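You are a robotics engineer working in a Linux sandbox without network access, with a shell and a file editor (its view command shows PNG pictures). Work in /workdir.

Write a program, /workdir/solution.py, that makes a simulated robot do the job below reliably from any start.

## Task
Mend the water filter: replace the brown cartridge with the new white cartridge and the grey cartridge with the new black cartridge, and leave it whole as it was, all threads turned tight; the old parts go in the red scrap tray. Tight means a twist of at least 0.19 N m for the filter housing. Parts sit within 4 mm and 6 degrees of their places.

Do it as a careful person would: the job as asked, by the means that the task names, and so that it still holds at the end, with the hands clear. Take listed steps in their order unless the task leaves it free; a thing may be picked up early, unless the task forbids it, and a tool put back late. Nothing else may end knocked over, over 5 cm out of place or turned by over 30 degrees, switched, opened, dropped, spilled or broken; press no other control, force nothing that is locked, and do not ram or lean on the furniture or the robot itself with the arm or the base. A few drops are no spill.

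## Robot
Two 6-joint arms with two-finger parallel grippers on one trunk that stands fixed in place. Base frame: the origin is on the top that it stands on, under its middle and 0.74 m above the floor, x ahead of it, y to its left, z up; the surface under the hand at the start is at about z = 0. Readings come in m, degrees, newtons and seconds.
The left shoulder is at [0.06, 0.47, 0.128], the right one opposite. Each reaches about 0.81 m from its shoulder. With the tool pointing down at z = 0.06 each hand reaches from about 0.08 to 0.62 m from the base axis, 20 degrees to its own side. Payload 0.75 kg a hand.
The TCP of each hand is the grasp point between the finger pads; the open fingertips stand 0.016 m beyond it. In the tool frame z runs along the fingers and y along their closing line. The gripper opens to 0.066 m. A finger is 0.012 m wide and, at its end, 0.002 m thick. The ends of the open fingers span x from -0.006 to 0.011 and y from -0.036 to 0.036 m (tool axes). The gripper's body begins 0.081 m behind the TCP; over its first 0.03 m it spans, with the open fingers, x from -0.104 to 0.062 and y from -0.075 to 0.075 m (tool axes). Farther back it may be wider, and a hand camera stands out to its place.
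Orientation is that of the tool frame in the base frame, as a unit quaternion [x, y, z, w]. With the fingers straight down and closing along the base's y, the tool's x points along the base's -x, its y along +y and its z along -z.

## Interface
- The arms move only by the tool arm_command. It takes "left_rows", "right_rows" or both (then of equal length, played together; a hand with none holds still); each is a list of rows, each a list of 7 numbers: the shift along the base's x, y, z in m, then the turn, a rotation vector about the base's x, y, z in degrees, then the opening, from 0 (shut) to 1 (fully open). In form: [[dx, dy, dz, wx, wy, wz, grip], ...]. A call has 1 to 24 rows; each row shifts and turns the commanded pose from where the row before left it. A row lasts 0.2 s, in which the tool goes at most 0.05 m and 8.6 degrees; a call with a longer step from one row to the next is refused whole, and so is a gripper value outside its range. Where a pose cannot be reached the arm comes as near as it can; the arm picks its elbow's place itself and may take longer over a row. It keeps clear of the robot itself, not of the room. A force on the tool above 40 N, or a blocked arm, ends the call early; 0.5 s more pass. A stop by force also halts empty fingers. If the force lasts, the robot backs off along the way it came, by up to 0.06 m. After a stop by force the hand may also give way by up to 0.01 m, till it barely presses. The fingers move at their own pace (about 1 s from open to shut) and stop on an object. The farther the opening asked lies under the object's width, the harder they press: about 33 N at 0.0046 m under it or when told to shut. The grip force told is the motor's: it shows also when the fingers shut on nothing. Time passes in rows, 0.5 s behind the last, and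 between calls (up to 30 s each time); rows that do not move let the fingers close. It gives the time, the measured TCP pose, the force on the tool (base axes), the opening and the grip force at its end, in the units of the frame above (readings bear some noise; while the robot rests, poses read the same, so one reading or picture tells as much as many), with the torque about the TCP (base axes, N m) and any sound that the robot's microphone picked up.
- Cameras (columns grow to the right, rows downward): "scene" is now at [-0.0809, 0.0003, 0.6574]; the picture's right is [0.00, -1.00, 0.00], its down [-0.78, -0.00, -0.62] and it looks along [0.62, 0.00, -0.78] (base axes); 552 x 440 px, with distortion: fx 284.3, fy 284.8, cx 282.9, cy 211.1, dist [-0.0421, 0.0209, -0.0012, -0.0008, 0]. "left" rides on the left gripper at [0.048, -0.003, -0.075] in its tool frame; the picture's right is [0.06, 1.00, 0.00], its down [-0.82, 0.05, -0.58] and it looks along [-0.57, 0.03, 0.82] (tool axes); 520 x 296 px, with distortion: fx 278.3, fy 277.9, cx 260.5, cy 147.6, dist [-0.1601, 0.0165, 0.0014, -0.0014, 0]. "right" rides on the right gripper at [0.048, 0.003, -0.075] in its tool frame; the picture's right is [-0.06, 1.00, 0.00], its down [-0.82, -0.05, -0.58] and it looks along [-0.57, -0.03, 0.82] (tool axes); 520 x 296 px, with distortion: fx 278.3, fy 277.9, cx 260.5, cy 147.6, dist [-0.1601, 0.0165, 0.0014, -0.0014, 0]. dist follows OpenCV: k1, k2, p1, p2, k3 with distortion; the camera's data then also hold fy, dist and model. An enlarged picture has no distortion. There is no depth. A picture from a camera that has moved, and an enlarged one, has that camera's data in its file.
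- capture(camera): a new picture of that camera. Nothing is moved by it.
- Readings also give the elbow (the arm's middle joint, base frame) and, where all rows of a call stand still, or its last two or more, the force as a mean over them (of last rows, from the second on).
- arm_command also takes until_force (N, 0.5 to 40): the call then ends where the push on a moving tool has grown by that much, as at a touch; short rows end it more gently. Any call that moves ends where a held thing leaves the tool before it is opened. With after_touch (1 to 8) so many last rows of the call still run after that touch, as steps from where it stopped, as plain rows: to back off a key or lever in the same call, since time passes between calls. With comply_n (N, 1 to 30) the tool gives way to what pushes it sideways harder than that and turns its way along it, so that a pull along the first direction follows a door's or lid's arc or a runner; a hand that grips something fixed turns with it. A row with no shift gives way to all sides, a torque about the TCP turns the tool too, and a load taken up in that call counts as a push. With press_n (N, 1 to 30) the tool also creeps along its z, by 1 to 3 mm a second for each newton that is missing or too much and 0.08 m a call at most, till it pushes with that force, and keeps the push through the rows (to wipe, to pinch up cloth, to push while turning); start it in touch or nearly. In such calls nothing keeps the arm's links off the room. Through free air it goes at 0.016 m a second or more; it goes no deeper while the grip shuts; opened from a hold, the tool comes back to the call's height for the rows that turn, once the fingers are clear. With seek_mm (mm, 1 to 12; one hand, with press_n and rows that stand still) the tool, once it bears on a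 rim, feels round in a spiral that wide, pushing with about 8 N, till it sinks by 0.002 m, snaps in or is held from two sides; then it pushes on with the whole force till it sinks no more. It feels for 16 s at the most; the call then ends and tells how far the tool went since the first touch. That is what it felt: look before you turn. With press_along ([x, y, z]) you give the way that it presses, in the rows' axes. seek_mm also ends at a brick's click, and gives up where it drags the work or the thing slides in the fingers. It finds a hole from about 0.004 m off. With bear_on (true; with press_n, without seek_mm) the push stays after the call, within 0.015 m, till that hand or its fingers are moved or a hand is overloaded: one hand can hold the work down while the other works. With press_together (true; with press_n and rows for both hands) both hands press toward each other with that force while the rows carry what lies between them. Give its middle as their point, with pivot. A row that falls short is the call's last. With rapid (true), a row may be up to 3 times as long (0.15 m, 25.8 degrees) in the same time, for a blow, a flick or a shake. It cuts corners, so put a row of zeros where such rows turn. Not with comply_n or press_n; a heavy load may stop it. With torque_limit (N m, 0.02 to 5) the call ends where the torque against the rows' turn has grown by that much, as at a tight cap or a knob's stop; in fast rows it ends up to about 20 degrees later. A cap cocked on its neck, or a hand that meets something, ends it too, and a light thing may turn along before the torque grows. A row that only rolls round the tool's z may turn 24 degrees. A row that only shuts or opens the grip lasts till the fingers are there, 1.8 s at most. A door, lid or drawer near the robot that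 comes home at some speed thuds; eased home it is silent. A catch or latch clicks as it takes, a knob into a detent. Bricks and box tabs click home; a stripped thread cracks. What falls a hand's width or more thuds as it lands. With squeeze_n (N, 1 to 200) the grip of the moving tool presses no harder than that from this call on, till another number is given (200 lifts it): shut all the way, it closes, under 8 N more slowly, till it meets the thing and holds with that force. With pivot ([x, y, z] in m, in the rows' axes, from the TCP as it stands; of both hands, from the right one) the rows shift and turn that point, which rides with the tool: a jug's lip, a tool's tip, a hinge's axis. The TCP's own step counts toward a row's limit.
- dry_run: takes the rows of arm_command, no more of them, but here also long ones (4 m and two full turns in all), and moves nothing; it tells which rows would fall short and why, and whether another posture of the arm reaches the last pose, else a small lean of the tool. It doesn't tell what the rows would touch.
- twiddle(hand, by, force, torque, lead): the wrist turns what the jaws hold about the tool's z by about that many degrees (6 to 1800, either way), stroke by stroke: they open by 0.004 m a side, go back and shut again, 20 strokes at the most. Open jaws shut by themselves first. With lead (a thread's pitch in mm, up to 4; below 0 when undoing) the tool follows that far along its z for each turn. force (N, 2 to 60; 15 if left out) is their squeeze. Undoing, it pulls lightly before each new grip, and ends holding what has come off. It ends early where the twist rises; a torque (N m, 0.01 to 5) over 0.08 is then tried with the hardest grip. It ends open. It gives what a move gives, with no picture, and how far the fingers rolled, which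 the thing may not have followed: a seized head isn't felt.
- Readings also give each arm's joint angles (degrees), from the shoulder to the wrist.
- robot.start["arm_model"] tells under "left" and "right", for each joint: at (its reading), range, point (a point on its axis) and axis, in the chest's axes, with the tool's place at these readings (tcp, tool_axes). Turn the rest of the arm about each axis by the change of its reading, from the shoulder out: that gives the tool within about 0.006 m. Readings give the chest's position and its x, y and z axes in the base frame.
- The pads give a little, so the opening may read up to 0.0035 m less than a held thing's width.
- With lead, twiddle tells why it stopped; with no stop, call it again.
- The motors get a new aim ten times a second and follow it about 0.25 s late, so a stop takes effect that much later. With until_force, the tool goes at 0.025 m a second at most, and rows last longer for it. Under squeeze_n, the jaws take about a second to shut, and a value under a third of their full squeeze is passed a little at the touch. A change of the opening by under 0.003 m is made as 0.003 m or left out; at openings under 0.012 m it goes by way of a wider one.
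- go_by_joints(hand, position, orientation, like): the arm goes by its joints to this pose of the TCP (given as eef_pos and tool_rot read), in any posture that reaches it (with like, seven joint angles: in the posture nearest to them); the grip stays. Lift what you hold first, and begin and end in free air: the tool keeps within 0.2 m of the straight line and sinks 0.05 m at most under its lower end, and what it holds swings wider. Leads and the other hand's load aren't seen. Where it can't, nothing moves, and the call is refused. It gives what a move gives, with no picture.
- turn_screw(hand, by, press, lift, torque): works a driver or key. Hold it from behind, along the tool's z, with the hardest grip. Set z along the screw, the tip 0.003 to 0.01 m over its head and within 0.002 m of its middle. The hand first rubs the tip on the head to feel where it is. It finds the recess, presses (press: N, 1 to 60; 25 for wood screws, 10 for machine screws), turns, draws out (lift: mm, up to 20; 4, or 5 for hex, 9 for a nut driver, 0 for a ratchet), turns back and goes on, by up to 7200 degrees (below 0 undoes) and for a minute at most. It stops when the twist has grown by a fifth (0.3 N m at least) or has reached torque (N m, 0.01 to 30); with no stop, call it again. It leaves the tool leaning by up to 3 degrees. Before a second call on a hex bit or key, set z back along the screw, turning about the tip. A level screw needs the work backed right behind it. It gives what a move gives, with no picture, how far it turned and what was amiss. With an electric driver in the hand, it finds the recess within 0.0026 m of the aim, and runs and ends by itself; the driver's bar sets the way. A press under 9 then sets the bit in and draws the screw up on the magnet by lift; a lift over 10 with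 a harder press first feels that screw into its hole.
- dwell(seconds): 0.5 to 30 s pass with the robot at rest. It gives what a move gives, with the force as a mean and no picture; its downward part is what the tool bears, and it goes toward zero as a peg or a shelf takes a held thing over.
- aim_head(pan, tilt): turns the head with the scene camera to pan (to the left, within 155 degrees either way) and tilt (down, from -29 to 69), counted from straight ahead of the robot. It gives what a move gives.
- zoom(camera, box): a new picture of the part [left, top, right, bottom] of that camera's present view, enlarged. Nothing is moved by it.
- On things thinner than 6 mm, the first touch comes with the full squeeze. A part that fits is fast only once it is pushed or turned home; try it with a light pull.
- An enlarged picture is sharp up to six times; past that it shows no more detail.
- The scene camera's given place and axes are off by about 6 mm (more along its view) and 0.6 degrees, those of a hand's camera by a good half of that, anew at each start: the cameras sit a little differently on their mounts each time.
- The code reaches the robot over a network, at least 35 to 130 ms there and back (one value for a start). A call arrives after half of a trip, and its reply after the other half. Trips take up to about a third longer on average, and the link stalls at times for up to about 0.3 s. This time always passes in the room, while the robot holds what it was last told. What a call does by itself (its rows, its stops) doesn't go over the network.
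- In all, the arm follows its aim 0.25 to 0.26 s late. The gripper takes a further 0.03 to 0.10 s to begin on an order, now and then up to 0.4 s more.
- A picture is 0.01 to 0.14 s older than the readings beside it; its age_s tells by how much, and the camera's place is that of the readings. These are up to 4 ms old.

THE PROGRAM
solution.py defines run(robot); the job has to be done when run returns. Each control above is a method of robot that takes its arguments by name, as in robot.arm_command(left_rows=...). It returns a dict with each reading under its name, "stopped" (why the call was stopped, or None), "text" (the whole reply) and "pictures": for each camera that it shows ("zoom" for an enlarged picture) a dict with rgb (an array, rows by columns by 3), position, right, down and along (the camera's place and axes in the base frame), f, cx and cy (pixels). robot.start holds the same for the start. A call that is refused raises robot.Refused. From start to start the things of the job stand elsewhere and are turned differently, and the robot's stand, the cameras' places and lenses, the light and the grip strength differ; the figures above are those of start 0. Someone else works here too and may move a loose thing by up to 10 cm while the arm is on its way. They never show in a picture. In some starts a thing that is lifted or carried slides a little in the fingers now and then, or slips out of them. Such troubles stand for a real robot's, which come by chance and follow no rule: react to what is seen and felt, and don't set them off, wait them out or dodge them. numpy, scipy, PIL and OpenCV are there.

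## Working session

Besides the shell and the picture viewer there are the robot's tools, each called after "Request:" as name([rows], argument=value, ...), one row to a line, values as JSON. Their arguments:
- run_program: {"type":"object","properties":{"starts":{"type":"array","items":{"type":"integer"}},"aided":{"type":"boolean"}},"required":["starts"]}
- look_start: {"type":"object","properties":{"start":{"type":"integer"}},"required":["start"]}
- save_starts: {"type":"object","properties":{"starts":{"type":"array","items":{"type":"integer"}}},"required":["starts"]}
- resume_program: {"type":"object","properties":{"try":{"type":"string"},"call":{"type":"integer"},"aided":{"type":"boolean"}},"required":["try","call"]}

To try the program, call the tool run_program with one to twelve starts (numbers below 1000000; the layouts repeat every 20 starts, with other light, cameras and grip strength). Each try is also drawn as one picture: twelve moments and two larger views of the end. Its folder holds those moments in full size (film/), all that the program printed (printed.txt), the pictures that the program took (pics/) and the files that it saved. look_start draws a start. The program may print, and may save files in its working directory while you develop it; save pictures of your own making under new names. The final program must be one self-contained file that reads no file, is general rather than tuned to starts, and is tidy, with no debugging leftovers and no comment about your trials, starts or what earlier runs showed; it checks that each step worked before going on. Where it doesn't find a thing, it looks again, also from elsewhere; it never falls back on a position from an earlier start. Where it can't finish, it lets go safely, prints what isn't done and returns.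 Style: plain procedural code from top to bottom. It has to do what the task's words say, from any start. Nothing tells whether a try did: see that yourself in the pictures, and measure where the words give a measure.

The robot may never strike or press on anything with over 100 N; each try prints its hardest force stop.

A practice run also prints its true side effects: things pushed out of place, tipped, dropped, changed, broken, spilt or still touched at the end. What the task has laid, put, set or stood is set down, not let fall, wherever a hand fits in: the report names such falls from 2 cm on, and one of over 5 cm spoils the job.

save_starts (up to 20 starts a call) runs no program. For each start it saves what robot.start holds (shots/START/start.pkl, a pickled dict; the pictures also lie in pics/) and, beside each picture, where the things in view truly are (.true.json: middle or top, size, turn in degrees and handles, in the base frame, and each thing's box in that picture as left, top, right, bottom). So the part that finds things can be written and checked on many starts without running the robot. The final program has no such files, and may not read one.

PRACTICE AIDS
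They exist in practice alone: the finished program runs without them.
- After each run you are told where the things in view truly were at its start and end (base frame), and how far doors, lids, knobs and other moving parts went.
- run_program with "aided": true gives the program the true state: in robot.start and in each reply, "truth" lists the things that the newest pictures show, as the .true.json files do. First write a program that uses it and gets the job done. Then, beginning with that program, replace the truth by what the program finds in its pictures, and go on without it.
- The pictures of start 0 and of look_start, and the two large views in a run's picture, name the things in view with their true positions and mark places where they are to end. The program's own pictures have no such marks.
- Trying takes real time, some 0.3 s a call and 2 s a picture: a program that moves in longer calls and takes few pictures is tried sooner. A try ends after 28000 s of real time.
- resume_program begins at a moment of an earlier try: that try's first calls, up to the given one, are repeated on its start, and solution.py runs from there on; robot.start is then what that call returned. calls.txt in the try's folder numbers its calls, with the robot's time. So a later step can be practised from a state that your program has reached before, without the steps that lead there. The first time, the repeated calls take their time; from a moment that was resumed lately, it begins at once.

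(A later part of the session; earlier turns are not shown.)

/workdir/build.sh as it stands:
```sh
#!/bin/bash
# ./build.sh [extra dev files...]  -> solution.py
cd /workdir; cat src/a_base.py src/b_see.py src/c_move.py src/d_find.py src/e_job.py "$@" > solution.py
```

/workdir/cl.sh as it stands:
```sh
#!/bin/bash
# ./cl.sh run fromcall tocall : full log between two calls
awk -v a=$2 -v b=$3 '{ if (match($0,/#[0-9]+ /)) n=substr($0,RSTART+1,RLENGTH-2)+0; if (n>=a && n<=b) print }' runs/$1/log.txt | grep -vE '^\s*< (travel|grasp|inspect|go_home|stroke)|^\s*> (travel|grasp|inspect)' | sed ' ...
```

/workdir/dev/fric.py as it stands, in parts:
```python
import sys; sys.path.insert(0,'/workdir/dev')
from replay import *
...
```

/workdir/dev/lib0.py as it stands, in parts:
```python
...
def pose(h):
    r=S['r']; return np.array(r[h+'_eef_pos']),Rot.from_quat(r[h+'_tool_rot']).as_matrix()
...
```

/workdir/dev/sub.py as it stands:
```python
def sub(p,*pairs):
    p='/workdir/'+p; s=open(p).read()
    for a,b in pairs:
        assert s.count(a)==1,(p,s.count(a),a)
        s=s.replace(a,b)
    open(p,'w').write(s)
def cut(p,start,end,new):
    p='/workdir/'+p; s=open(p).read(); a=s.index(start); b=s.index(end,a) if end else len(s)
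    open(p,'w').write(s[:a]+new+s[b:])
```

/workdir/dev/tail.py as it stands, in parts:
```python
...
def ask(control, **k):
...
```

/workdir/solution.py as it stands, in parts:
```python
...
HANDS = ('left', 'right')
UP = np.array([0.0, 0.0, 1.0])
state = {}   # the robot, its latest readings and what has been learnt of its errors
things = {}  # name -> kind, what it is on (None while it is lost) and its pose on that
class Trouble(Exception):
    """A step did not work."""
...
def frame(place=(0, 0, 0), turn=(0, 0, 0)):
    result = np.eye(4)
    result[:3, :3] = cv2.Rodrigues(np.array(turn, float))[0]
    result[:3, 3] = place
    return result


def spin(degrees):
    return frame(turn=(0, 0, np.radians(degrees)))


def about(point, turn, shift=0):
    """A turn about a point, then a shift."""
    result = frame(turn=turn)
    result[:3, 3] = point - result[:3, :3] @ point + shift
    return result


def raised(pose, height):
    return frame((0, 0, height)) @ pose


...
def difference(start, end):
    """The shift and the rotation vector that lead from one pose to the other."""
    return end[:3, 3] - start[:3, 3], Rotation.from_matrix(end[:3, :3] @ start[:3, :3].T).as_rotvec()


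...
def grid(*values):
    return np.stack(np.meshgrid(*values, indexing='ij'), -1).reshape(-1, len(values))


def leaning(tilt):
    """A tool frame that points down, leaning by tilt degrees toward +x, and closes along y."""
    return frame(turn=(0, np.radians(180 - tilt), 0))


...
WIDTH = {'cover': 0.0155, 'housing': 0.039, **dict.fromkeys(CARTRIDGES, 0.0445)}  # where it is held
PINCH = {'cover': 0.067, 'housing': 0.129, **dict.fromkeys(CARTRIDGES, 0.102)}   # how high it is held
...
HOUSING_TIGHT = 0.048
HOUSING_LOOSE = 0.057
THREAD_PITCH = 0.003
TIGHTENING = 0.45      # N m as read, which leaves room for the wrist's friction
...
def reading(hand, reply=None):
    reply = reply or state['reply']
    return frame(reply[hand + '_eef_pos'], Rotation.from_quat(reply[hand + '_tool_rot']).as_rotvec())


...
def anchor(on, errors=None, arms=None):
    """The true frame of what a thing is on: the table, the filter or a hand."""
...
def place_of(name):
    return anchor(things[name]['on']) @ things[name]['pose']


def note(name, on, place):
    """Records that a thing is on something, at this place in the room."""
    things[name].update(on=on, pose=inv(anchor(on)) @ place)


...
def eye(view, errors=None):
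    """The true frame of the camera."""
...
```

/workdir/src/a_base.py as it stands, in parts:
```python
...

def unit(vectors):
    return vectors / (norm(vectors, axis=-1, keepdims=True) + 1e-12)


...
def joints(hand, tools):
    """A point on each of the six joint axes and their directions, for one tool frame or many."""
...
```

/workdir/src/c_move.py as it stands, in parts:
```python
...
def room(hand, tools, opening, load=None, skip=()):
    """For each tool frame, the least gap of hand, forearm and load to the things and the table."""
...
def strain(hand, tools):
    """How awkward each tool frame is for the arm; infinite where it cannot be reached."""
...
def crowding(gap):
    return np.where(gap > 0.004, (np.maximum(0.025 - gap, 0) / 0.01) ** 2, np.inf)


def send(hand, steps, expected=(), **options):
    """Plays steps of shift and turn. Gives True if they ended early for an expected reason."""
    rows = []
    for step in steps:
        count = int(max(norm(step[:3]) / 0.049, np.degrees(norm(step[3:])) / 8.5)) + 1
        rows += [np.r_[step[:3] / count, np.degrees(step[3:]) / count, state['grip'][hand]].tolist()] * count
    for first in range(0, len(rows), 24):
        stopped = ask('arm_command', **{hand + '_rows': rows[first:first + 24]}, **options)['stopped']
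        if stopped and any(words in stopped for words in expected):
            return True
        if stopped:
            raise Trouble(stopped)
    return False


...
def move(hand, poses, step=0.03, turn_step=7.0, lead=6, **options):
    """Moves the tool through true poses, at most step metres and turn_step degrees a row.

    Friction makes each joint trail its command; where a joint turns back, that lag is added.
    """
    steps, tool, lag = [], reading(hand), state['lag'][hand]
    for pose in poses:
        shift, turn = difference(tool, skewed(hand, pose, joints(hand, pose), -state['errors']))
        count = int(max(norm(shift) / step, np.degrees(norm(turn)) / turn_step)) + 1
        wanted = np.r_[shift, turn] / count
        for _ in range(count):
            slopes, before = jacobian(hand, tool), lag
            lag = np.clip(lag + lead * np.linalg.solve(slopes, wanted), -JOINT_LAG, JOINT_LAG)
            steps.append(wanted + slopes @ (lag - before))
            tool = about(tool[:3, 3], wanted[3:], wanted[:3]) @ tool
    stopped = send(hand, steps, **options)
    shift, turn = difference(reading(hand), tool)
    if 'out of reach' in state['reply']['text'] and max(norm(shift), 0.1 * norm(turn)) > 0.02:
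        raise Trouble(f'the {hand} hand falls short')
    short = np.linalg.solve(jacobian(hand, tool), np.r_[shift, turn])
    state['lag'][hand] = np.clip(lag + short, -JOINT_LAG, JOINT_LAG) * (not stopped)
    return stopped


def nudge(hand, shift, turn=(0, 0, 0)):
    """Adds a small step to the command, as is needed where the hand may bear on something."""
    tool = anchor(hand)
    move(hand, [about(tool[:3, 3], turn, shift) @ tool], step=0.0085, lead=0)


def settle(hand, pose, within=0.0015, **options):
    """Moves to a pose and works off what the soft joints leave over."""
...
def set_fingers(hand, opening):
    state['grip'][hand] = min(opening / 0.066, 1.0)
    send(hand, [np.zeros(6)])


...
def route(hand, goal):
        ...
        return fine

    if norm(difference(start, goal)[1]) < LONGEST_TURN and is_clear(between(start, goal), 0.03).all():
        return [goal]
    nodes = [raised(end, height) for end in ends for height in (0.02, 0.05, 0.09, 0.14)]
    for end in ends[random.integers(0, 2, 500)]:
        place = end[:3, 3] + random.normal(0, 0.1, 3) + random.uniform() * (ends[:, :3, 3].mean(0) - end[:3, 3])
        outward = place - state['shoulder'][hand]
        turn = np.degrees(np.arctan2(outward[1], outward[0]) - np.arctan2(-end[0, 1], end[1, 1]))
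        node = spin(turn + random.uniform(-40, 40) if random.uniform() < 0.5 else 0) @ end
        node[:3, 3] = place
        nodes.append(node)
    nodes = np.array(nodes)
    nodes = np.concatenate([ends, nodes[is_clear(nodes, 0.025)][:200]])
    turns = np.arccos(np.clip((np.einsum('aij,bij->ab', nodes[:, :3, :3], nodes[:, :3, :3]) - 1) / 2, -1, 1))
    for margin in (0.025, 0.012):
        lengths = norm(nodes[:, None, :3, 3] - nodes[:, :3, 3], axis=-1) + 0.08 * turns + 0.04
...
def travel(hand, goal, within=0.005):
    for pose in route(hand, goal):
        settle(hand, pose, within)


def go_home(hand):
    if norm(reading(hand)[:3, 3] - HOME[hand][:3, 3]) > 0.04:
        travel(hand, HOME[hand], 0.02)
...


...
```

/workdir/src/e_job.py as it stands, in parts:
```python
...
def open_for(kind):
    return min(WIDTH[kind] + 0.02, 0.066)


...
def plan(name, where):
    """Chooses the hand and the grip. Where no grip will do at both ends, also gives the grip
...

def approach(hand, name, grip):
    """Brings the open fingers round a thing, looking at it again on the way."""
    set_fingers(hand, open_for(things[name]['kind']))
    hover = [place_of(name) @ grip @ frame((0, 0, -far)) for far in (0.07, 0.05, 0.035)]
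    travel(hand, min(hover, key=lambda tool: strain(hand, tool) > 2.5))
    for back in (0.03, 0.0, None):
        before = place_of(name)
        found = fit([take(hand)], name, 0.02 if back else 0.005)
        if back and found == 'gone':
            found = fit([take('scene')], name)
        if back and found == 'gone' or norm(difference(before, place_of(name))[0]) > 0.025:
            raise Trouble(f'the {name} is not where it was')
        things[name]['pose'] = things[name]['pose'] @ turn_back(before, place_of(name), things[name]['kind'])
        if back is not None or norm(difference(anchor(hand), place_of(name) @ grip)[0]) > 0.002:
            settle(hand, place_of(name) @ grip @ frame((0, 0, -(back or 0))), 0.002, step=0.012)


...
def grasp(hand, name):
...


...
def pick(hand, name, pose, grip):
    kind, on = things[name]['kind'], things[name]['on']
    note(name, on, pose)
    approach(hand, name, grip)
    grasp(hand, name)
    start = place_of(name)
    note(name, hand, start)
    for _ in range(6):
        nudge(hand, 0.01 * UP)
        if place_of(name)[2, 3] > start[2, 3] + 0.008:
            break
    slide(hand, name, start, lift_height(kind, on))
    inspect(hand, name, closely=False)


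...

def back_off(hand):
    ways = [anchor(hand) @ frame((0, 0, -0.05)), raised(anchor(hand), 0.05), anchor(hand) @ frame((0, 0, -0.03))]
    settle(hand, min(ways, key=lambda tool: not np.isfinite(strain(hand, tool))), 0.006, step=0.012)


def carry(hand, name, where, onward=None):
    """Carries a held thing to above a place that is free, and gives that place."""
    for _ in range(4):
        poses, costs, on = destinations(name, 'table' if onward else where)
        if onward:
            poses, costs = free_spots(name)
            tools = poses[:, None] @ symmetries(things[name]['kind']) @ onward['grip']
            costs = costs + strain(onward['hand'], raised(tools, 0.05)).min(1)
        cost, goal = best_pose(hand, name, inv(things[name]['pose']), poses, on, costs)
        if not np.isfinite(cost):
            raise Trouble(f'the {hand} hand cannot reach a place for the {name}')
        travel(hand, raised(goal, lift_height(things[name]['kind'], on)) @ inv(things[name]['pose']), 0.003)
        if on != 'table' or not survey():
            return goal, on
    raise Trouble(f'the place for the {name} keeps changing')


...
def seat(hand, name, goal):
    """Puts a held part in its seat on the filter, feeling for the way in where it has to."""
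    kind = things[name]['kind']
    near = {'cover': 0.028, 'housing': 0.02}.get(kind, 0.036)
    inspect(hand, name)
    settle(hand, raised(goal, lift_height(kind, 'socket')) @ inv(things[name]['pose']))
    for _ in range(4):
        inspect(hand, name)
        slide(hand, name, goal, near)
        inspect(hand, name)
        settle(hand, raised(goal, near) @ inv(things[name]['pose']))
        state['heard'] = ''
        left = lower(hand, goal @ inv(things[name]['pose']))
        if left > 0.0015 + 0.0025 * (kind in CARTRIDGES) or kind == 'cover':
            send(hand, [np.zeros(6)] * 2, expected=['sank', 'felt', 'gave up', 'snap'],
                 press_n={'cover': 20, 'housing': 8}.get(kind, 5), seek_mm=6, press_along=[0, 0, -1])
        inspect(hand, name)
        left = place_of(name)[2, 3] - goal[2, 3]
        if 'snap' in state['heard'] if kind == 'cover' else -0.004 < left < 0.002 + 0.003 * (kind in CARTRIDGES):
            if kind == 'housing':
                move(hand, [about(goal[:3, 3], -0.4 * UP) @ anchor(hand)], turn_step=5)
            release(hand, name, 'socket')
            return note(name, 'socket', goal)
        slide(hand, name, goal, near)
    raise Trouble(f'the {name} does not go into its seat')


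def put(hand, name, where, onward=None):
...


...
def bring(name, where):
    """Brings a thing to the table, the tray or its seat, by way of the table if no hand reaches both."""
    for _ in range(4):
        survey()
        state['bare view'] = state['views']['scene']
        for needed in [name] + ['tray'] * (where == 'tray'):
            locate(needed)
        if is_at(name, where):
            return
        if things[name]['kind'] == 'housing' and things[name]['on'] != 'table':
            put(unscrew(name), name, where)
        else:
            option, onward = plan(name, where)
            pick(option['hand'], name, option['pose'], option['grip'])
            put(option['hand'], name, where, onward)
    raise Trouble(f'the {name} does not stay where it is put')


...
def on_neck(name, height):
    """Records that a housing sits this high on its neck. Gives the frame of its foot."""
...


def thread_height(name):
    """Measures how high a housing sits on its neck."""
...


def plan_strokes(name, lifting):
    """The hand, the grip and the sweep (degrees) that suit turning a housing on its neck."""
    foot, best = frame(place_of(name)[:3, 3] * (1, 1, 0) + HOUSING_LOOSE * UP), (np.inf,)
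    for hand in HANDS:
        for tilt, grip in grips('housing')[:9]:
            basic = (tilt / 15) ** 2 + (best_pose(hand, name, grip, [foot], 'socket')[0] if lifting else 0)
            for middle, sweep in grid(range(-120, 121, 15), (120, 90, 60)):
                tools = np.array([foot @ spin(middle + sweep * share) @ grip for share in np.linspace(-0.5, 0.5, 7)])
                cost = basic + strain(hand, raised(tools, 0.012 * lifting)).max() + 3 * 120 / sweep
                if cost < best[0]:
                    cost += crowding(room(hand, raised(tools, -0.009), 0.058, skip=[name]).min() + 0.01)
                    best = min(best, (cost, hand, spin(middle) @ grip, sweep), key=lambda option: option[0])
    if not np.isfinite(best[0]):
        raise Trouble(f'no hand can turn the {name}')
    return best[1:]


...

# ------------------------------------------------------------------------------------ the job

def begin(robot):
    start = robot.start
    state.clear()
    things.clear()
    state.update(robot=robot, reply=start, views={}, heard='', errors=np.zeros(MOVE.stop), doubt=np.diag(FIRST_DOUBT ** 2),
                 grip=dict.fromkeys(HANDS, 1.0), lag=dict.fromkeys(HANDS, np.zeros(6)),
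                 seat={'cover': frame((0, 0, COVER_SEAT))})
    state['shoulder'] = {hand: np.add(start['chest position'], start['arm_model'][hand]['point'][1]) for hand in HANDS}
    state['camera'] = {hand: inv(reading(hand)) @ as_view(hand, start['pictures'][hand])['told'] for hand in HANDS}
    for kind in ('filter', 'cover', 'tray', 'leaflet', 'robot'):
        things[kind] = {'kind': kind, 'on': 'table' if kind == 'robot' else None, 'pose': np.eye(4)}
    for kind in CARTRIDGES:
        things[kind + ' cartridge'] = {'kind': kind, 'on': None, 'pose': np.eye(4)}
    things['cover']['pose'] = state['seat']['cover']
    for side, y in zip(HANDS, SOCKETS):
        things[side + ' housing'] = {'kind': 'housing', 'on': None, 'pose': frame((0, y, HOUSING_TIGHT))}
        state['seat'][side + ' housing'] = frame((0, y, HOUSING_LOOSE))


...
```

```bash
cd /workdir
cat > /tmp/e5.py <<'E'
import sys; sys.path.insert(0,'/workdir/dev')
from sub import *
sub('src/c_move.py',("""        stopped = ask('arm_command', **{hand + '_rows': rows[first:first + 24]}, **options)['stopped']
""","""        reply = ask('arm_command', **{hand + '_rows': rows[first:first + 24]}, **options)
        for row in rows[first:first + 24]:
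            state['aim'][hand] = frame(turn=np.radians(row[3:6])) @ state['aim'][hand]
        stopped = reply['stopped']
        if stopped or 'out of reach' in reply['text']:
            state['aim'][hand] = reading(hand)
"""),
("""    steps, tool, lag = [], reading(hand), state['lag'][hand]
""","""    steps, tool, lag = [], reading(hand), state['lag'][hand]
    to_aim = np.eye(6)
    to_aim[3:, 3:] = state['aim'][hand][:3, :3] @ tool[:3, :3].T
"""),("steps.append(wanted + slopes @ (lag - before))","steps.append(to_aim @ wanted + slopes @ (lag - before))"))
sub('src/e_job.py',("    state['camera'] = {","    state['aim'] = {hand: reading(hand) for hand in HANDS}\n    state['camera'] = {"),
("""            put(unscrew(name), name, where)
        else:
            option, onward = plan(name, where)
            pick(option['hand'], name, option['pose'], option['grip'])
            put(option['hand'], name, where, onward)
""","""            unscrew(name)
        option, onward = plan(name, where)
        pick(option['hand'], name, option['pose'], option['grip'])
        put(option['hand'], name, where, onward)
"""),
("""    for _ in range(6):
        nudge(hand, 0.01 * UP)
        if place_of(name)[2, 3] > start[2, 3] + 0.008:
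            break
""","""    if kind == 'housing' and on != 'table':
        move(hand, [about(start[:3, 3], 0.2 * UP) @ anchor(hand)], lead=0)
    for _ in range(7 if kind == 'cover' else 4):
        nudge(hand, 0.01 * UP)
        if place_of(name)[2, 3] > start[2, 3] + 0.008:
            break
    else:
        note(name, on, start)
        raise Trouble(f'the {name} does not come up')
"""),
("return min(WIDTH[kind] + 0.02, 0.066)","return 0.036 if kind == 'cover' else 0.066"))
cut('src/e_job.py','def plan_strokes(','# ------------------------------------------------------------------------------------ the job','''def plan_strokes(name):
    """The hand, the grip and the sweep (degrees) that suit turning a housing on its neck."""
    foot, best = frame(place_of(name)[:3, 3] * (1, 1, 0) + HOUSING_LOOSE * UP), (np.inf,)
    for hand in HANDS:
        for tilt in (0, 3, 6, 10, 15, 20, 25):
            grip = frame((0, 0, PINCH['housing'])) @ leaning(tilt) @ frame((0, 0, -0.008))
            for middle, sweep in grid(range(-120, 121, 15), (190, 150, 120, 90)):
                tools = np.array([foot @ spin(middle + sweep * share) @ grip for share in np.linspace(-0.5, 0.5, 9)])
                cost = strain(hand, tools).max() + tilt * sweep / 700 + 600 / sweep
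                if cost < best[0]:
                    cost += crowding(room(hand, raised(tools, -0.009), 0.066, skip=[name]).min() + 0.01)
                    best = min(best, (cost, hand, spin(middle) @ grip, sweep), key=lambda option: option[0])
    if not np.isfinite(best[0]):
        raise Trouble(f'no hand can turn the {name}')
    return best[1:]


def reach_for_knob(name, way):
    """Brings a hand to a housing that is to be turned left (way 1) or right (-1)."""
    hand, grip, sweep = plan_strokes(name)
    foot = on_neck(name, thread_height(name))
    grip = spin(-way * sweep / 2) @ grip
    approach(hand, name, inv(place_of(name)) @ foot @ grip)
    return hand, grip, way * sweep


def turn_hand(hand, name, degrees, rise, **options):
    """Turns the hand about a housing's axis. Gives True if the twist stopped it."""
    axis, tool = place_of(name)[:3, 3], anchor(hand)
    return move(hand, [about(axis, np.radians(degrees) * share * UP, rise * share * UP) @ tool
                       for share in np.linspace(0, 1, int(abs(degrees) / 24) + 2)[1:]], lead=0, **options)


def stroke(hand, name, grip, sweep, **options):
    """Takes hold of a housing's knob and turns it by sweep degrees, following the thread."""
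    height = things[name]['pose'][2, 3]
    start = on_neck(name, height) @ grip
    turned = (inv(start) @ anchor(hand))[:3, :3]
    back = np.degrees(np.arctan2(turned[0, 1], turned[0, 0]))
    if abs(back) > 10:
        turn_hand(hand, name, -((back * np.sign(sweep) + 60) % 360 - 60) * np.sign(sweep), 0, turn_step=8.4)
    shift, turn = difference(anchor(hand), start)
    if norm(shift) > 0.0025 or norm(turn[:2]) > 0.03:
        settle(hand, start, 0.002)
    grasp(hand, name)
    rise = on_neck(name, height + sweep / 360 * THREAD_PITCH)[2, 3] - height
    return turn_hand(hand, name, sweep, rise, **options)


def unscrew(name):
    """Turns a housing till it has risen to the end of its thread, and half a turn more."""
    hand, grip, sweep = reach_for_knob(name, 1)
    for _ in range(6):
        height = thread_height(name)
        on_neck(name, height)
        at_end = height > HOUSING_LOOSE - 0.0012
        for _ in range(int(np.ceil((150 if at_end else min((HOUSING_LOOSE - height) / THREAD_PITCH, 1.5) * 360) / sweep))):
            stroke(hand, name, grip, sweep, turn_step=8.4)
            set_fingers(hand, 0.066)
        if at_end:
            return back_off(hand)
    raise Trouble(f'the {name} does not come loose')


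def tighten(name):
    hand, grip, sweep = reach_for_knob(name, -1)
    for _ in range(int(1900 / -sweep)):
        on_neck(name, thread_height(name))
        nearly_home = things[name]['pose'][2, 3] < HOUSING_TIGHT + 0.003
        stopped = stroke(hand, name, grip, sweep, turn_step=2.7 if nearly_home else 6.1,
                         torque_limit=0.3, expected=['torque'])
        for _ in range(8 if stopped else 0):
            if state['reply'][hand + '_ft_torque'][2] > TIGHTENING:
                break
            turn_hand(hand, name, -1.5, 0)
        twist = state['reply'][hand + '_ft_torque'][2]
        set_fingers(hand, 0.066)
        if twist > TIGHTENING:
            if thread_height(name) > HOUSING_TIGHT + 0.0015:
                raise Trouble(f'the {name} jams before it is home')
            on_neck(name, HOUSING_TIGHT)
            things[name]['on'] = 'filter'
            back_off(hand)
            return go_home(hand)
    raise Trouble(f'the {name} does not get tight')


''')
sub('src/e_job.py',("""                move(hand, [about(goal[:3, 3], -0.4 * UP) @ anchor(hand)], turn_step=5)""","""                turn_hand(hand, name, -23, 0)"""),
("move(hand, [about(start[:3, 3], 0.2 * UP) @ anchor(hand)], lead=0)","turn_hand(hand, name, 12, 0)"),
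("""        option, onward = plan(name, where)
        pick(""","""        option, onward = plan(name, where)
        go_home(HANDS[option['hand'] == 'left'])
        pick("""))
E
python3 /tmp/e5.py; ./build.sh dev/tail.py; python3 - <<'E'
import sys; sys.path.insert(0,'/workdir')
from solution import *
g=leaning(10); start=spin(-95)@g
for d in (20,100,190):
    t=(inv(start)@spin(d)@start)[:3,:3]; print(d,np.degrees(np.arctan2(t[0,1],t[0,0])))
E
```

```text
20 19.684588175274868
100 98.11324718007947
190 -169.52520543613142
```

```bash
cd /workdir; cat > /tmp/e6.py <<'E'
import sys; sys.path.insert(0,'/workdir/dev')
from sub import *
cut('src/e_job.py',"    turned = (inv(start) @ anchor(hand))[:3, :3]","    shift, turn = difference(anchor(hand), start)","""    way = np.sign(sweep)
    done = (way * (heading_of(anchor(hand)) - heading_of(start)) + 60) % 360 - 60
    if done > 10:
        turn_hand(hand, name, -way * done, 0, turn_step=8.4)
""")
sub('src/a_base.py',("def unit(",'''def heading_of(pose):
    """By how many degrees a frame's y axis is turned from the base's."""
    return np.degrees(np.arctan2(-pose[0, 1], pose[1, 1]))


def unit('''))
sub('src/c_move.py',("np.degrees(np.arctan2(outward[1], outward[0]) - np.arctan2(-end[0, 1], end[1, 1]))","np.degrees(np.arctan2(outward[1], outward[0])) - heading_of(end)"))
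E
python3 /tmp/e6.py; ./build.sh dev/tail.py; python3 -c "import solution"
```

```text
(no output)
```

Request:
run_program(starts=[0,1], aided=true)

```text
start 0: the program ran to its end; ended at 353 s after 228 calls; force stops 0; side effects: none; picture: runs/025_start0/film.png
truly, at the start (base frame, m): white cartridge middle [0.144, 0.128, 0.06], turned 6.0 degrees; black cartridge middle [0.356, 0.31, 0.06], turned 30.0 degrees; filter housing middle [0.33, 0.16, 0.115], turned -90.0 degrees; filter housing middle [0.33, 0.02, 0.115], turned -90.0 degrees; white filter cover middle [0.33, 0.09, 0.176], turned -90.0 degrees; brown cartridge middle [0.33, 0.16, 0.096], turned -90.0 degrees; grey cartridge middle [0.33, 0.02, 0.096], turned -90.0 degrees; red scrap tray top [0.27, -0.22, 0.004], turned -90.0 degrees; leaflet middle [0.569, 0.396, 0.133], turned -100.0 degrees; red scrap tray middle [0.27, -0.22, 0.02], turned -90.0 degrees
truly, at the end (base frame, m): white cartridge middle [0.144, 0.128, 0.06], turned 6.0 degrees; black cartridge middle [0.356, 0.31, 0.06], turned 30.0 degrees; filter housing middle [0.157, 0.272, 0.067], turned 140.0 degrees; filter housing middle [0.33, 0.02, 0.115], turned -90.0 degrees; white filter cover middle [0.307, 0.541, 0.036], turned 90.0 degrees; brown cartridge middle [0.33, 0.16, 0.096], turned -90.0 degrees; grey cartridge middle [0.33, 0.02, 0.096], turned -90.0 degrees; red scrap tray top [0.27, -0.22, 0.004], turned -90.0 degrees; leaflet middle [0.569, 0.396, 0.133], turned -100.0 degrees; red scrap tray middle [0.27, -0.22, 0.02], turned -90.0 degrees
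FAILED Trouble('the left hand finds no clear way') ['bring', 'unscrew', 'reach_for_knob', 'approach', 'travel', 'route']
calls 228 clock 352.8 cpu 69

start 1: the program ran to its end; ended at 184 s after 125 calls; force stops 0; side effects: none; picture: runs/025_start1/film.png
truly, at the start (base frame, m): white cartridge middle [0.392, 0.1, 0.06], turned 75.0 degrees; black cartridge middle [0.238, 0.075, 0.06], turned 151.0 degrees; filter housing middle [0.38, -0.04, 0.115], turned -90.0 degrees; filter housing middle [0.38, -0.18, 0.115], turned -90.0 degrees; white filter cover middle [0.38, -0.11, 0.176], turned -90.0 degrees; brown cartridge middle [0.38, -0.04, 0.096], turned -90.0 degrees; grey cartridge middle [0.38, -0.18, 0.096], turned -90.0 degrees; red scrap tray top [0.32, -0.42, 0.004], turned -90.0 degrees; red scrap tray middle [0.32, -0.42, 0.02], turned -90.0 degrees
truly, at the end (base frame, m): white cartridge middle [0.392, 0.1, 0.06], turned 75.0 degrees; black cartridge middle [0.238, 0.075, 0.06], turned 151.0 degrees; filter housing middle [0.38, -0.04, 0.115], turned -90.0 degrees; filter housing middle [0.38, -0.18, 0.115], turned -90.0 degrees; white filter cover middle [0.126, -0.182, 0.036], turned -150.0 degrees; brown cartridge middle [0.38, -0.04, 0.096], turned -90.0 degrees; grey cartridge middle [0.38, -0.18, 0.096], turned -90.0 degrees; red scrap tray top [0.32, -0.42, 0.004], turned -90.0 degrees; red scrap tray middle [0.32, -0.42, 0.02], turned -90.0 degrees
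FAILED Trouble('the right hand finds no clear way') ['bring', 'unscrew', 'reach_for_knob', 'approach', 'travel', 'route']
calls 125 clock 183.5 cpu 52
```

```bash
cd /workdir; cat > /tmp/e7.py <<'E'
import sys; sys.path.insert(0,'/workdir/dev')
from sub import *
sub('src/e_job.py',("""    hover = [place_of(name) @ grip @ frame((0, 0, -far)) for far in (0.07, 0.05, 0.035)]
    travel(hand, min(hover, key=lambda tool: strain(hand, tool) > 2.5))
""","""    travel(hand, drawn_back(hand, place_of(name) @ grip, 0.065))
"""),("settle(hand, place_of(name) @ grip @ frame((0, 0, -(back or 0))), 0.002, step=0.012)","settle(hand, drawn_back(hand, place_of(name) @ grip, back or 0), 0.002, step=0.012, turn_step=4)"),
("def approach(",'''def drawn_back(hand, tool, far):
    """A tool frame drawn back along the fingers, leaning outward where the arm's reach needs it."""
    leans = np.linspace(0, 8 * far, 11)
    side = joints(hand, tool)[1][1]
    tools = np.array([about(tool[:3, 3], -side * lean) @ tool @ frame((0, 0, -far)) for lean in leans])
    return tools[(np.maximum(strain(hand, tools), 2) + 10 * leans).argmin()]


def approach('''))
cut('src/e_job.py','def back_off(','def carry(','''def back_off(hand):
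    tool = anchor(hand)
    move(hand, [drawn_back(hand, tool, far) for far in (0.015, 0.03, 0.05)], step=0.012, turn_step=4)
    settle(hand, drawn_back(hand, tool, 0.05), 0.006)


''')
E
python3 /tmp/e7.py; ./build.sh dev/tail.py; python3 -c "import solution"; W=140 ./cl.sh 025_start0 140 190 | grep -E '#|FIT|< grasp' | cut -c1-140 | head -50
```

```text
 #140 l t=210.3 n=1 d [-3.9 0.9 10.1] [-0.9 -2.7 -0.9] p [0.3349 0.1585 0.1787] F [9.5, -11.1, 3.7] T [0.21, 0.24, -0.05] o 0.066 
 #141 l t=211.0 n=1 d [-2. 2.7 6.1] [-0.8 -0.9 0.2] p [0.3329 0.1611 0.1852] F [9.8, -10.6, 3.6] T [0.19, 0.24, -0.02] o 0.066 
 #142 l t=212.2 n=1 d [0. 0. 0.] [0. 0. 0.] p [0.3321 0.1621 0.1855] F [8.9, -9.2, 4.2] T [0.24, 0.13, -0.01] o 0.0389 
 #143 l t=217.7 n=24 d [ 0.8 -2.2 1.6] [ -9.2 1.2 189.8] p [0.3307 0.1612 0.1875] F [-2.6, 2.9, -11.3] T [0.54, 0.54, -0.04] o 0.0389 
 #144 l t=219.3 n=1 d [0. 0. 0.] [0. 0. 0.] p [0.3303 0.1607 0.1875] F [-2.1, 1.1, -1.1] T [-0.06, -0.17, 0.01] o 0.0658 
 #145 l t=224.7 n=24 d [ 4.3 0.2 -0. ] [ 4.3 -1.4 -189.6] p [0.3357 0.1619 0.1989] F [-8.3, 8.5, -5.1] T [-0.19, -0.13, 0.04] o 0.0658 
 #146 l t=225.4 n=1 d [-3.7 0.3 -4.9] [ 0.7 -2.3 -0.8] p [0.3347 0.16 0.1919] F [5.8, -7.3, 5.0] T [0.16, 0.22, -0.02] o 0.0658 
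 #147 l t=226.2 n=1 d [-1.7 2.2 -1.3] [-0.3 0. 0.6] p [0.3328 0.1612 0.1845] F [9.7, -9.7, 3.3] T [0.27, 0.16, -0.07] o 0.0658 
 #148 l t=227.8 n=1 d [0. 0. 0.] [0. 0. 0.] p [0.3318 0.1617 0.1841] F [7.3, -8.1, 5.6] T [0.42, 0.4, -0.03] o 0.0385 
 #149 l t=233.2 n=24 d [ 1.4 -1.3 1.5] [ -8.1 1.1 189.8] p [0.331 0.1616 0.1856] F [1.1, -0.4, -4.8] T [0.48, 0.8, -0.07] o 0.0385 
 #150 l t=234.8 n=1 d [0. 0. 0.] [0. 0. 0.] p [0.3305 0.1612 0.1856] F [-1.7, 1.4, -0.8] T [-0.1, -0.15, 0.01] o 0.066 
 FIT056 left housing socket ['sceneZ'] -> seen m/v/w 184/187/201 sur 1 c=[0.3323 0.1588 0.1194] tilt=0.1 ERR=[ 2.3 -1.2 -0.6] ttilt=0 tyaw=1
 #152 l t=240.7 n=24 d [ 3.8 -0.8 0. ] [ 3.6 -0.8 -189.7] p [0.335 0.162 0.1944] F [-7.6, 9.9, -5.4] T [-0.27, -0.12, 0.01] o 0.066 
 #153 l t=241.5 n=1 d [-3.3 0.5 4.3] [-0.9 -3. -0.7] p [0.3355 0.1592 0.1886] F [9.7, -10.9, 3.5] T [0.2, 0.2, 0.01] o 0.066 
 #154 l t=242.2 n=1 d [-2.6 2. -1.1] [0.3 0.1 0.2] p [0.3326 0.1618 0.1876] F [10.2, -11.1, 3.7] T [0.14, 0.2, -0.01] o 0.066 
 #155 l t=243.4 n=1 d [0. 0. 0.] [0. 0. 0.] p [0.3316 0.1618 0.1873] F [6.9, -7.7, 0.3] T [-0.12, 0.11, -0.02] o 0.0381 
 #156 l t=248.8 n=24 d [ 1.8 -1.5 1.5] [ -8.1 1.2 189.8] p [0.3312 0.1614 0.1888] F [6.4, -7.1, 0.3] T [0.84, 0.74, -0.06] o 0.0381 
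 #157 l t=250.3 n=1 d [0. 0. 0.] [0. 0. 0.] p [0.3308 0.161 0.1888] F [-2.4, 1.4, -1.9] T [-0.11, -0.13, 0.02] o 0.066 
 #158 l t=255.7 n=24 d [ 3.2 -0.3 -0. ] [ 4.3 -1.7 -189.3] p [0.3344 0.1628 0.2005] F [-8.5, 8.9, -4.9] T [-0.21, -0.11, 0.01] o 0.066 
 #159 l t=256.4 n=1 d [-1.9 -1.2 -8.3] [ 0.8 -1.9 -0.8] p [0.3337 0.1598 0.1921] F [4.2, -3.5, 4.6] T [0.2, 0.25, 0.01] o 0.066 
 #160 l t=257.2 n=1 d [ 0.3 1.8 -5.5] [0.6 0.6 0.7] p [0.3334 0.1623 0.1883] F [3.4, -3.2, 5.5] T [0.15, 0.24, -0.02] o 0.066 
 #161 l t=258.6 n=1 d [0. 0. 0.] [0. 0. 0.] p [0.333 0.1627 0.188 ] F [-0.6, 2.2, 4.3] T [-0.34, -0.15, -0.04] o 0.0389 
 #162 l t=264.0 n=24 d [-0.8 -3.5 1.5] [ -5.1 -2. 189.9] p [0.3303 0.1603 0.1895] F [-4.9, 4.1, 1.6] T [0.75, 0.64, -0.07] o 0.0389 
 #163 l t=265.6 n=1 d [0. 0. 0.] [0. 0. 0.] p [0.3298 0.1599 0.1895] F [-2.0, 1.7, -1.5] T [-0.06, -0.13, 0.06] o 0.0658 
 #164 l t=271.0 n=24 d [5.4 1.7 0. ] [ 1.9 2.1 -189.9] p [0.3381 0.1612 0.1892] F [-7.7, 9.2, -5.0] T [-0.28, -0.14, -0.02] o 0.0658 
 #165 l t=271.7 n=1 d [-5.9 0.7 8. ] [-1.1 -2.4 -0.7] p [0.3345 0.1596 0.1866] F [10.3, -11.0, 3.4] T [0.19, 0.23, -0.02] o 0.0658 
 #166 l t=272.5 n=1 d [-1.6 1.6 4.1] [-0.8 -0.8 0.3] p [0.3332 0.161 0.1913] F [9.1, -10.2, 4.2] T [0.16, 0.21, 0.02] o 0.0658 
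 #167 l t=273.8 n=1 d [0. 0. 0.] [0. 0. 0.] p [0.3317 0.162 0.1916] F [9.5, -9.4, 5.3] T [0.59, 0.77, 0.01] o 0.0385 
 #168 l t=279.2 n=24 d [ 1.6 -1.9 1.4] [ -9. 2.6 189.8] p [0.3314 0.1618 0.1929] F [0.4, 0.1, -0.6] T [0.23, 0.28, -0.03] o 0.0385 
 #169 l t=280.4 n=1 d [0. 0. 0.] [0. 0. 0.] p [0.3322 0.1615 0.1934] F [2.8, -2.4, -1.4] T [0.22, 0.27, 0.0] o 0.0655 
 FIT057 left housing socket ['sceneZ'] -> seen m/v/w 185/193/204 sur 1 c=[0.3309 0.1583 0.1252] tilt=0.3 ERR=[ 0.9 -1.7 1.2] ttilt=0 tyaw=-3
 #171 l t=286.3 n=24 d [ 0.4 -1.1 0. ] [ 3.8 -1.8 -190.1] p [0.3322 0.161 0.2033] F [-6.6, 8.0, -4.9] T [-0.22, -0.18, 0.03] o 0.0655 
 #172 l t=287.1 n=1 d [-0.8 1.9 1.1] [-0.9 -3. -0.4] p [0.3339 0.159 0.1946] F [10.3, -10.6, 4.1] T [0.21, 0.25, -0.02] o 0.0655 
 #173 l t=287.8 n=1 d [-0.1 3. -2.5] [0.1 0. 0.8] p [0.3325 0.1615 0.1929] F [8.9, -12.0, 3.3] T [0.25, 0.25, 0.0] o 0.0655 
 #174 l t=289.5 n=1 d [0. 0. 0.] [0. 0. 0.] p [0.3323 0.1617 0.193 ] F [7.7, -8.7, 1.7] T [-0.03, 0.1, -0.01] o 0.0379 
 #175 l t=294.8 n=24 d [ 0.4 -1.4 -0. ] [ -8.6 2.2 189.8] p [0.3326 0.1643 0.1938] F [1.5, 0.8, -0.5] T [0.38, 0.19, -0.04] o 0.0379 
 #176 l t=296.0 n=1 d [0. 0. 0.] [0. 0. 0.] p [0.3326 0.1635 0.1939] F [0.5, 0.4, -1.7] T [0.25, 0.13, 0.02] o 0.066 
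 #177 l t=297.5 n=5 d [-3.2 0.4 58.2] [-0.9 -0.8 -0.1] p [0.3289 0.1622 0.2491] F [-1.5, 3.1, -7.7] T [-0.26, -0.11, -0.05] o 0.066 
 #178 l t=298.4 n=1 d [ 2.9 1.3 -8.1] [1.2 1.1 0.1] p [0.3283 0.1639 0.2501] F [-7.1, 7.9, -7.7] T [-0.24, -0.18, 0.02] o 0.066 
 #179 l t=299.1 n=1 d [ 2.3 1. -8.4] [0.9 0.8 0.2] p [0.3313 0.1655 0.2475] F [-0.3, -0.4, 2.8] T [0.24, 0.2, 0.04] o 0.066 
 #180 l t=300.9 n=1 d [0. 0. 0.] [0. 0. 0.] p [0.3317 0.1657 0.247 ] F [-0.3, 0.1, 3.3] T [0.24, 0.17, 0.01] o 0.066 
 #181 l t=304.2 n=14 d [-3.1 0.7 29.5] [ -0.3 -4.1 -94.6] p [0.3324 0.1631 0.2653] F [-2.1, 0.0, -5.4] T [-0.09, -0.17, 0.0] o 0.066 
 #182 l t=305.0 n=1 d [-2.9 1. -3.5] [ 1. -3.5 -0.3] p [0.3315 0.164 0.2623] F [10.7, -10.7, 7.3] T [0.21, 0.22, -0.06] o 0.066 
 FIT058 left housing socket ['left'] -> seen m/v/w 70/72/111 sur 0 c=[0.3327 0.1587 0.1241] tilt=0.2 ERR=[ 2.7 -1.3 0.1] ttilt=0 tyaw=155.0
 #184 l t=306.8 n=4 d [ 1.3 -3.4 -42.1] [ 0.3 -0.1 0.3] p [0.3306 0.1622 0.2186] F [8.9, -9.8, 4.7] T [0.17, 0.23, -0.01] o 0.066 
 #185 l t=307.6 n=1 d [ 3.7 -2. -4.9] [0.7 0.7 0.1] p [0.3313 0.1623 0.2191] F [-6.8, 6.8, -6.2] T [-0.17, -0.22, 0.0] o 0.066 
 #186 l t=308.4 n=1 d [ 1.2 -1.3 2.9] [-0.1 0.1 -0.1] p [0.3323 0.1614 0.2247] F [-7.9, 7.8, -5.4] T [-0.2, -0.24, 0.02] o 0.066 
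 #187 l t=309.1 n=1 d [-0.4 0.2 -4.5] [ 0.4 0.5 -0.2] p [0.3322 0.1614 0.2232] F [-6.9, 7.8, -5.0] T [-0.25, -0.18, -0.01] o 0.066 
 FIT059 left housing socket ['left'] -> seen m/v/w 119/127/141 sur 0 c=[0.3327 0.1586 0.1238] tilt=0.2 ERR=[ 2.7 -1.4 -0.2] ttilt=0 tyaw=155
 #189 l t=310.8 n=3 d [ 1.7 -2.3 -31.6] [-0.1 -0.3 -0.2] p [0.3343 0.1589 0.1953] F [2.4, -1.6, 4.9] T [0.2, 0.21, -0.01] o 0.066 
```

Request:
run_program(starts=[0,1], aided=true)

```text
start 0: the program ran to its end; ended at 505 s after 321 calls; force stops 0; side effects: wf cap1 is still touched; picture: runs/026_start0/film.png
truly, at the start (base frame, m): white cartridge middle [0.144, 0.128, 0.06], turned 6.0 degrees; black cartridge middle [0.356, 0.31, 0.06], turned 30.0 degrees; filter housing middle [0.33, 0.16, 0.115], turned -90.0 degrees; filter housing middle [0.33, 0.02, 0.115], turned -90.0 degrees; white filter cover middle [0.33, 0.09, 0.176], turned -90.0 degrees; brown cartridge middle [0.33, 0.16, 0.096], turned -90.0 degrees; grey cartridge middle [0.33, 0.02, 0.096], turned -90.0 degrees; red scrap tray top [0.27, -0.22, 0.004], turned -90.0 degrees; leaflet middle [0.569, 0.396, 0.133], turned -100.0 degrees; red scrap tray middle [0.27, -0.22, 0.02], turned -90.0 degrees
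truly, at the end (base frame, m): white cartridge middle [0.144, 0.128, 0.06], turned 6.0 degrees; black cartridge middle [0.356, 0.31, 0.06], turned 30.0 degrees; filter housing middle [0.156, 0.273, 0.067], turned 136.0 degrees; filter housing middle [0.33, 0.02, 0.124], turned 159.0 degrees; white filter cover middle [0.307, 0.543, 0.036], turned 90.0 degrees; brown cartridge middle [0.33, 0.16, 0.096], turned -90.0 degrees; grey cartridge middle [0.33, 0.019, 0.096], turned -90.0 degrees; red scrap tray top [0.27, -0.22, 0.004], turned -90.0 degrees; red scrap tray middle [0.27, -0.22, 0.02], turned -90.0 degrees; leaflet middle [0.569, 0.396, 0.133], turned -100.0 degrees
FAILED Trouble('the right hand has no hold of the right housing') ['bring', 'pick', 'grasp']
calls 321 clock 505.4 cpu 60

start 1: the program ran to its end; ended at 572 s after 381 calls; force stops 0; side effects: none; picture: runs/026_start1/film.png
truly, at the start (base frame, m): white cartridge middle [0.392, 0.1, 0.06], turned 75.0 degrees; black cartridge middle [0.238, 0.075, 0.06], turned 151.0 degrees; filter housing middle [0.38, -0.04, 0.115], turned -90.0 degrees; filter housing middle [0.38, -0.18, 0.115], turned -90.0 degrees; white filter cover middle [0.38, -0.11, 0.176], turned -90.0 degrees; brown cartridge middle [0.38, -0.04, 0.096], turned -90.0 degrees; grey cartridge middle [0.38, -0.18, 0.096], turned -90.0 degrees; red scrap tray top [0.32, -0.42, 0.004], turned -90.0 degrees; red scrap tray middle [0.32, -0.42, 0.02], turned -90.0 degrees
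truly, at the end (base frame, m): white cartridge middle [0.392, 0.1, 0.06], turned 75.0 degrees; black cartridge middle [0.238, 0.075, 0.06], turned 151.0 degrees; filter housing middle [0.542, -0.45, 0.067], turned 176.0 degrees; filter housing middle [0.212, -0.596, 0.067], turned 65.0 degrees; white filter cover middle [0.126, -0.182, 0.036], turned -150.0 degrees; brown cartridge middle [0.38, -0.04, 0.096], turned -77.0 degrees; grey cartridge middle [0.38, -0.179, 0.096], turned -91.0 degrees; red scrap tray top [0.32, -0.42, 0.004], turned -90.0 degrees; red scrap tray middle [0.32, -0.42, 0.02], turned -90.0 degrees
FAILED Trouble('no hand can move the brown cartridge') ['bring', 'plan']
calls 381 clock 570.2 cpu 68
```

```bash
cd /workdir; W=150 ./cl.sh 026_start0 305 321 | grep -E '#|FIT|plan|< grasp'; grep -E "< plan " runs/026_start1/log.txt | cut -c1-200; ls runs/026_start1/*.pkl | tail -3; ls runs/026_start1/ck*; ls runs/026_start1/film | tail -3
```

```text
 #305 l t=485.3 n=6 d [-7.8 7.4 62.3] [-7.1 -4.3 -0.2] p [0.3274 0.0258 0.2563] F [12.2, -19.8, 10.7] T [0.29, 0.11, 0.0] o 0.0658 
 #306 l t=486.1 n=1 d [ 1.6 3.9 -8.7] [0.8 0.3 0. ] p [0.3269 0.0293 0.2472] F [11.3, -20.0, 9.8] T [0.25, 0.16, 0.06] o 0.0658 
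 > plan right housing table (call 306)
 < plan [{'hand': 'right', 'picking': 1.84, 'placing': 2.86}, None] c=[0.333 0.0188 0.124 ] tilt=0.0 ERR=[ 3. -1.2 0. ] ttilt=0 tyaw=159.0
 #307 l t=491.1 n=17 d [-48.2 473.3 82.7] [ 8.3 3.9 -34.9] p [0.2788 0.5053 0.3475] F [-3.5, -1.6, -8.8] T [0.01, -0.26, 0.01] o 0.0658 
 #308 r t=491.8 n=1 d [0. 0. 0.] [0. 0. 0.] p [ 0.2822 -0.5052 0.3356] F [0.1, 0.5, -1.0] T [-0.03, -0.02, -0.02] o 0.066 
 #309 r t=495.8 n=17 d [ 39.2 490.9 -94.2] [ 17.8 -32.3 60.1] p [ 0.3172 -0.0189 0.2372] F [-5.5, -10.5, -5.0] T [-0.18, 0.15, -0.04] o 0.066 
 #310 r t=496.5 n=1 d [-2.3 0.8 14.9] [ 2.3 -1.6 0.1] p [ 0.3177 -0.0136 0.2401] F [1.9, 3.1, 0.0] T [-0.2, 0.15, 0.01] o 0.066 
 #311 r t=497.3 n=1 d [-2.1 -3.3 5.6] [ 0.6 -0.2 -0.2] p [ 0.3179 -0.0134 0.2439] F [7.3, 12.8, 4.4] T [-0.13, 0.15, 0.01] o 0.066 
 FIT087 right housing socket ['right'] -> seen m/v/w 75/75/163 sur 0 c=[0.3329 0.0185 0.1237] tilt=0.2 ERR=[ 2.9 -1.5 -0.3] ttilt=0 tyaw=159.0
 #313 r t=498.9 n=3 d [ 10.4 16. -42.9] [-1.2 1. -0.1] p [ 0.3264 -0.0022 0.2209] F [-0.5, -1.2, 4.2] T [-0.24, 0.09, 0.01] o 0.066 
 #314 r t=499.7 n=1 d [-1.4 2.8 -3.3] [-0.2 -0. -0. ] p [ 0.327 -0.0003 0.2182] F [0.7, -0.7, 4.4] T [-0.19, 0.16, -0.01] o 0.066 
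 #315 r t=500.4 n=1 d [-2.2 0.5 -1.7] [-0.5 0. -0.1] p [0.3258 0.0008 0.2163] F [1.0, -0.7, 3.4] T [-0.01, 0.05, 0.0] o 0.066 
 FIT088 right housing socket ['right'] -> seen m/v/w 73/93/176 sur 0 c=[0.3327 0.0183 0.123 ] tilt=0.3 ERR=[ 2.7 -1.7 -1. ] ttilt=0 tyaw=159.0
 #317 r t=502.0 n=3 d [ 7.2 15.8 -23.6] [-0.1 -0.2 0.2] p [0.3294 0.0136 0.1865] F [-5.7, -12.9, -2.8] T [-0.16, 0.11, 0.03] o 0.066 
 #318 r t=502.8 n=1 d [3. 2.1 5. ] [ 0.7 -0.5 0.2] p [0.3319 0.0175 0.1916] F [-7.3, -12.5, -4.0] T [0.15, -0.06, 0.0] o 0.066 
 FIT089 right housing socket ['right'] -> seen m/v/w 74/96/177 sur 0 c=[0.3332 0.021 0.1184] tilt=1.0 ERR=[ 3.2 1. -5.6] ttilt=0 tyaw=159.0
 #320 r t=503.9 n=1 d [ 1.8 3.4 -4.6] [-1.1 0.6 0.2] p [0.3328 0.0208 0.1874] F [-5.8, -12.7, -3.4] T [0.1, -0.13, 0.01] o 0.066 
 #321 r t=505.4 n=1 d [0. 0. 0.] [0. 0. 0.] p [0.3334 0.0205 0.1874] F [-6.2, -11.1, -0.6] T [0.19, -0.05, 0.05] o 0.0554 
    < plan cpu 1.7 [{'hand': 'right', 'picking': 0.8, 'placing': 2.32}, None] c=[ 0.3834 -0.109   0.176 ] tilt=0.0 yaw=0.5 ERR=[3.4 1.  0. ] ttilt=0 tyaw=-90.0
  < plan cpu 1.0 [{'hand': 'right', 'picking': 1.55, 'placing': 2.18}, None] c=[ 0.3828 -0.0391  0.124 ] tilt=0.0 ERR=[2.8 0.9 0. ] ttilt=0 tyaw=-172.0
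  < plan cpu 1.1 [{'hand': 'right', 'picking': 0.31, 'placing': 3.26}, None] c=[ 0.3844 -0.1786  0.124 ] tilt=0.0 ERR=[4.4 1.4 0. ] ttilt=0 tyaw=156.0
runs/026_start1/fit109.pkl
runs/026_start1/fit110.pkl
runs/026_start1/fit111.pkl
runs/026_start1/ck0045.pkl
runs/026_start1/ck0126.pkl
runs/026_start1/ck0279.pkl
runs/026_start1/ck0380.pkl
09_516s.png
10_554s.png
11_572s.png
```

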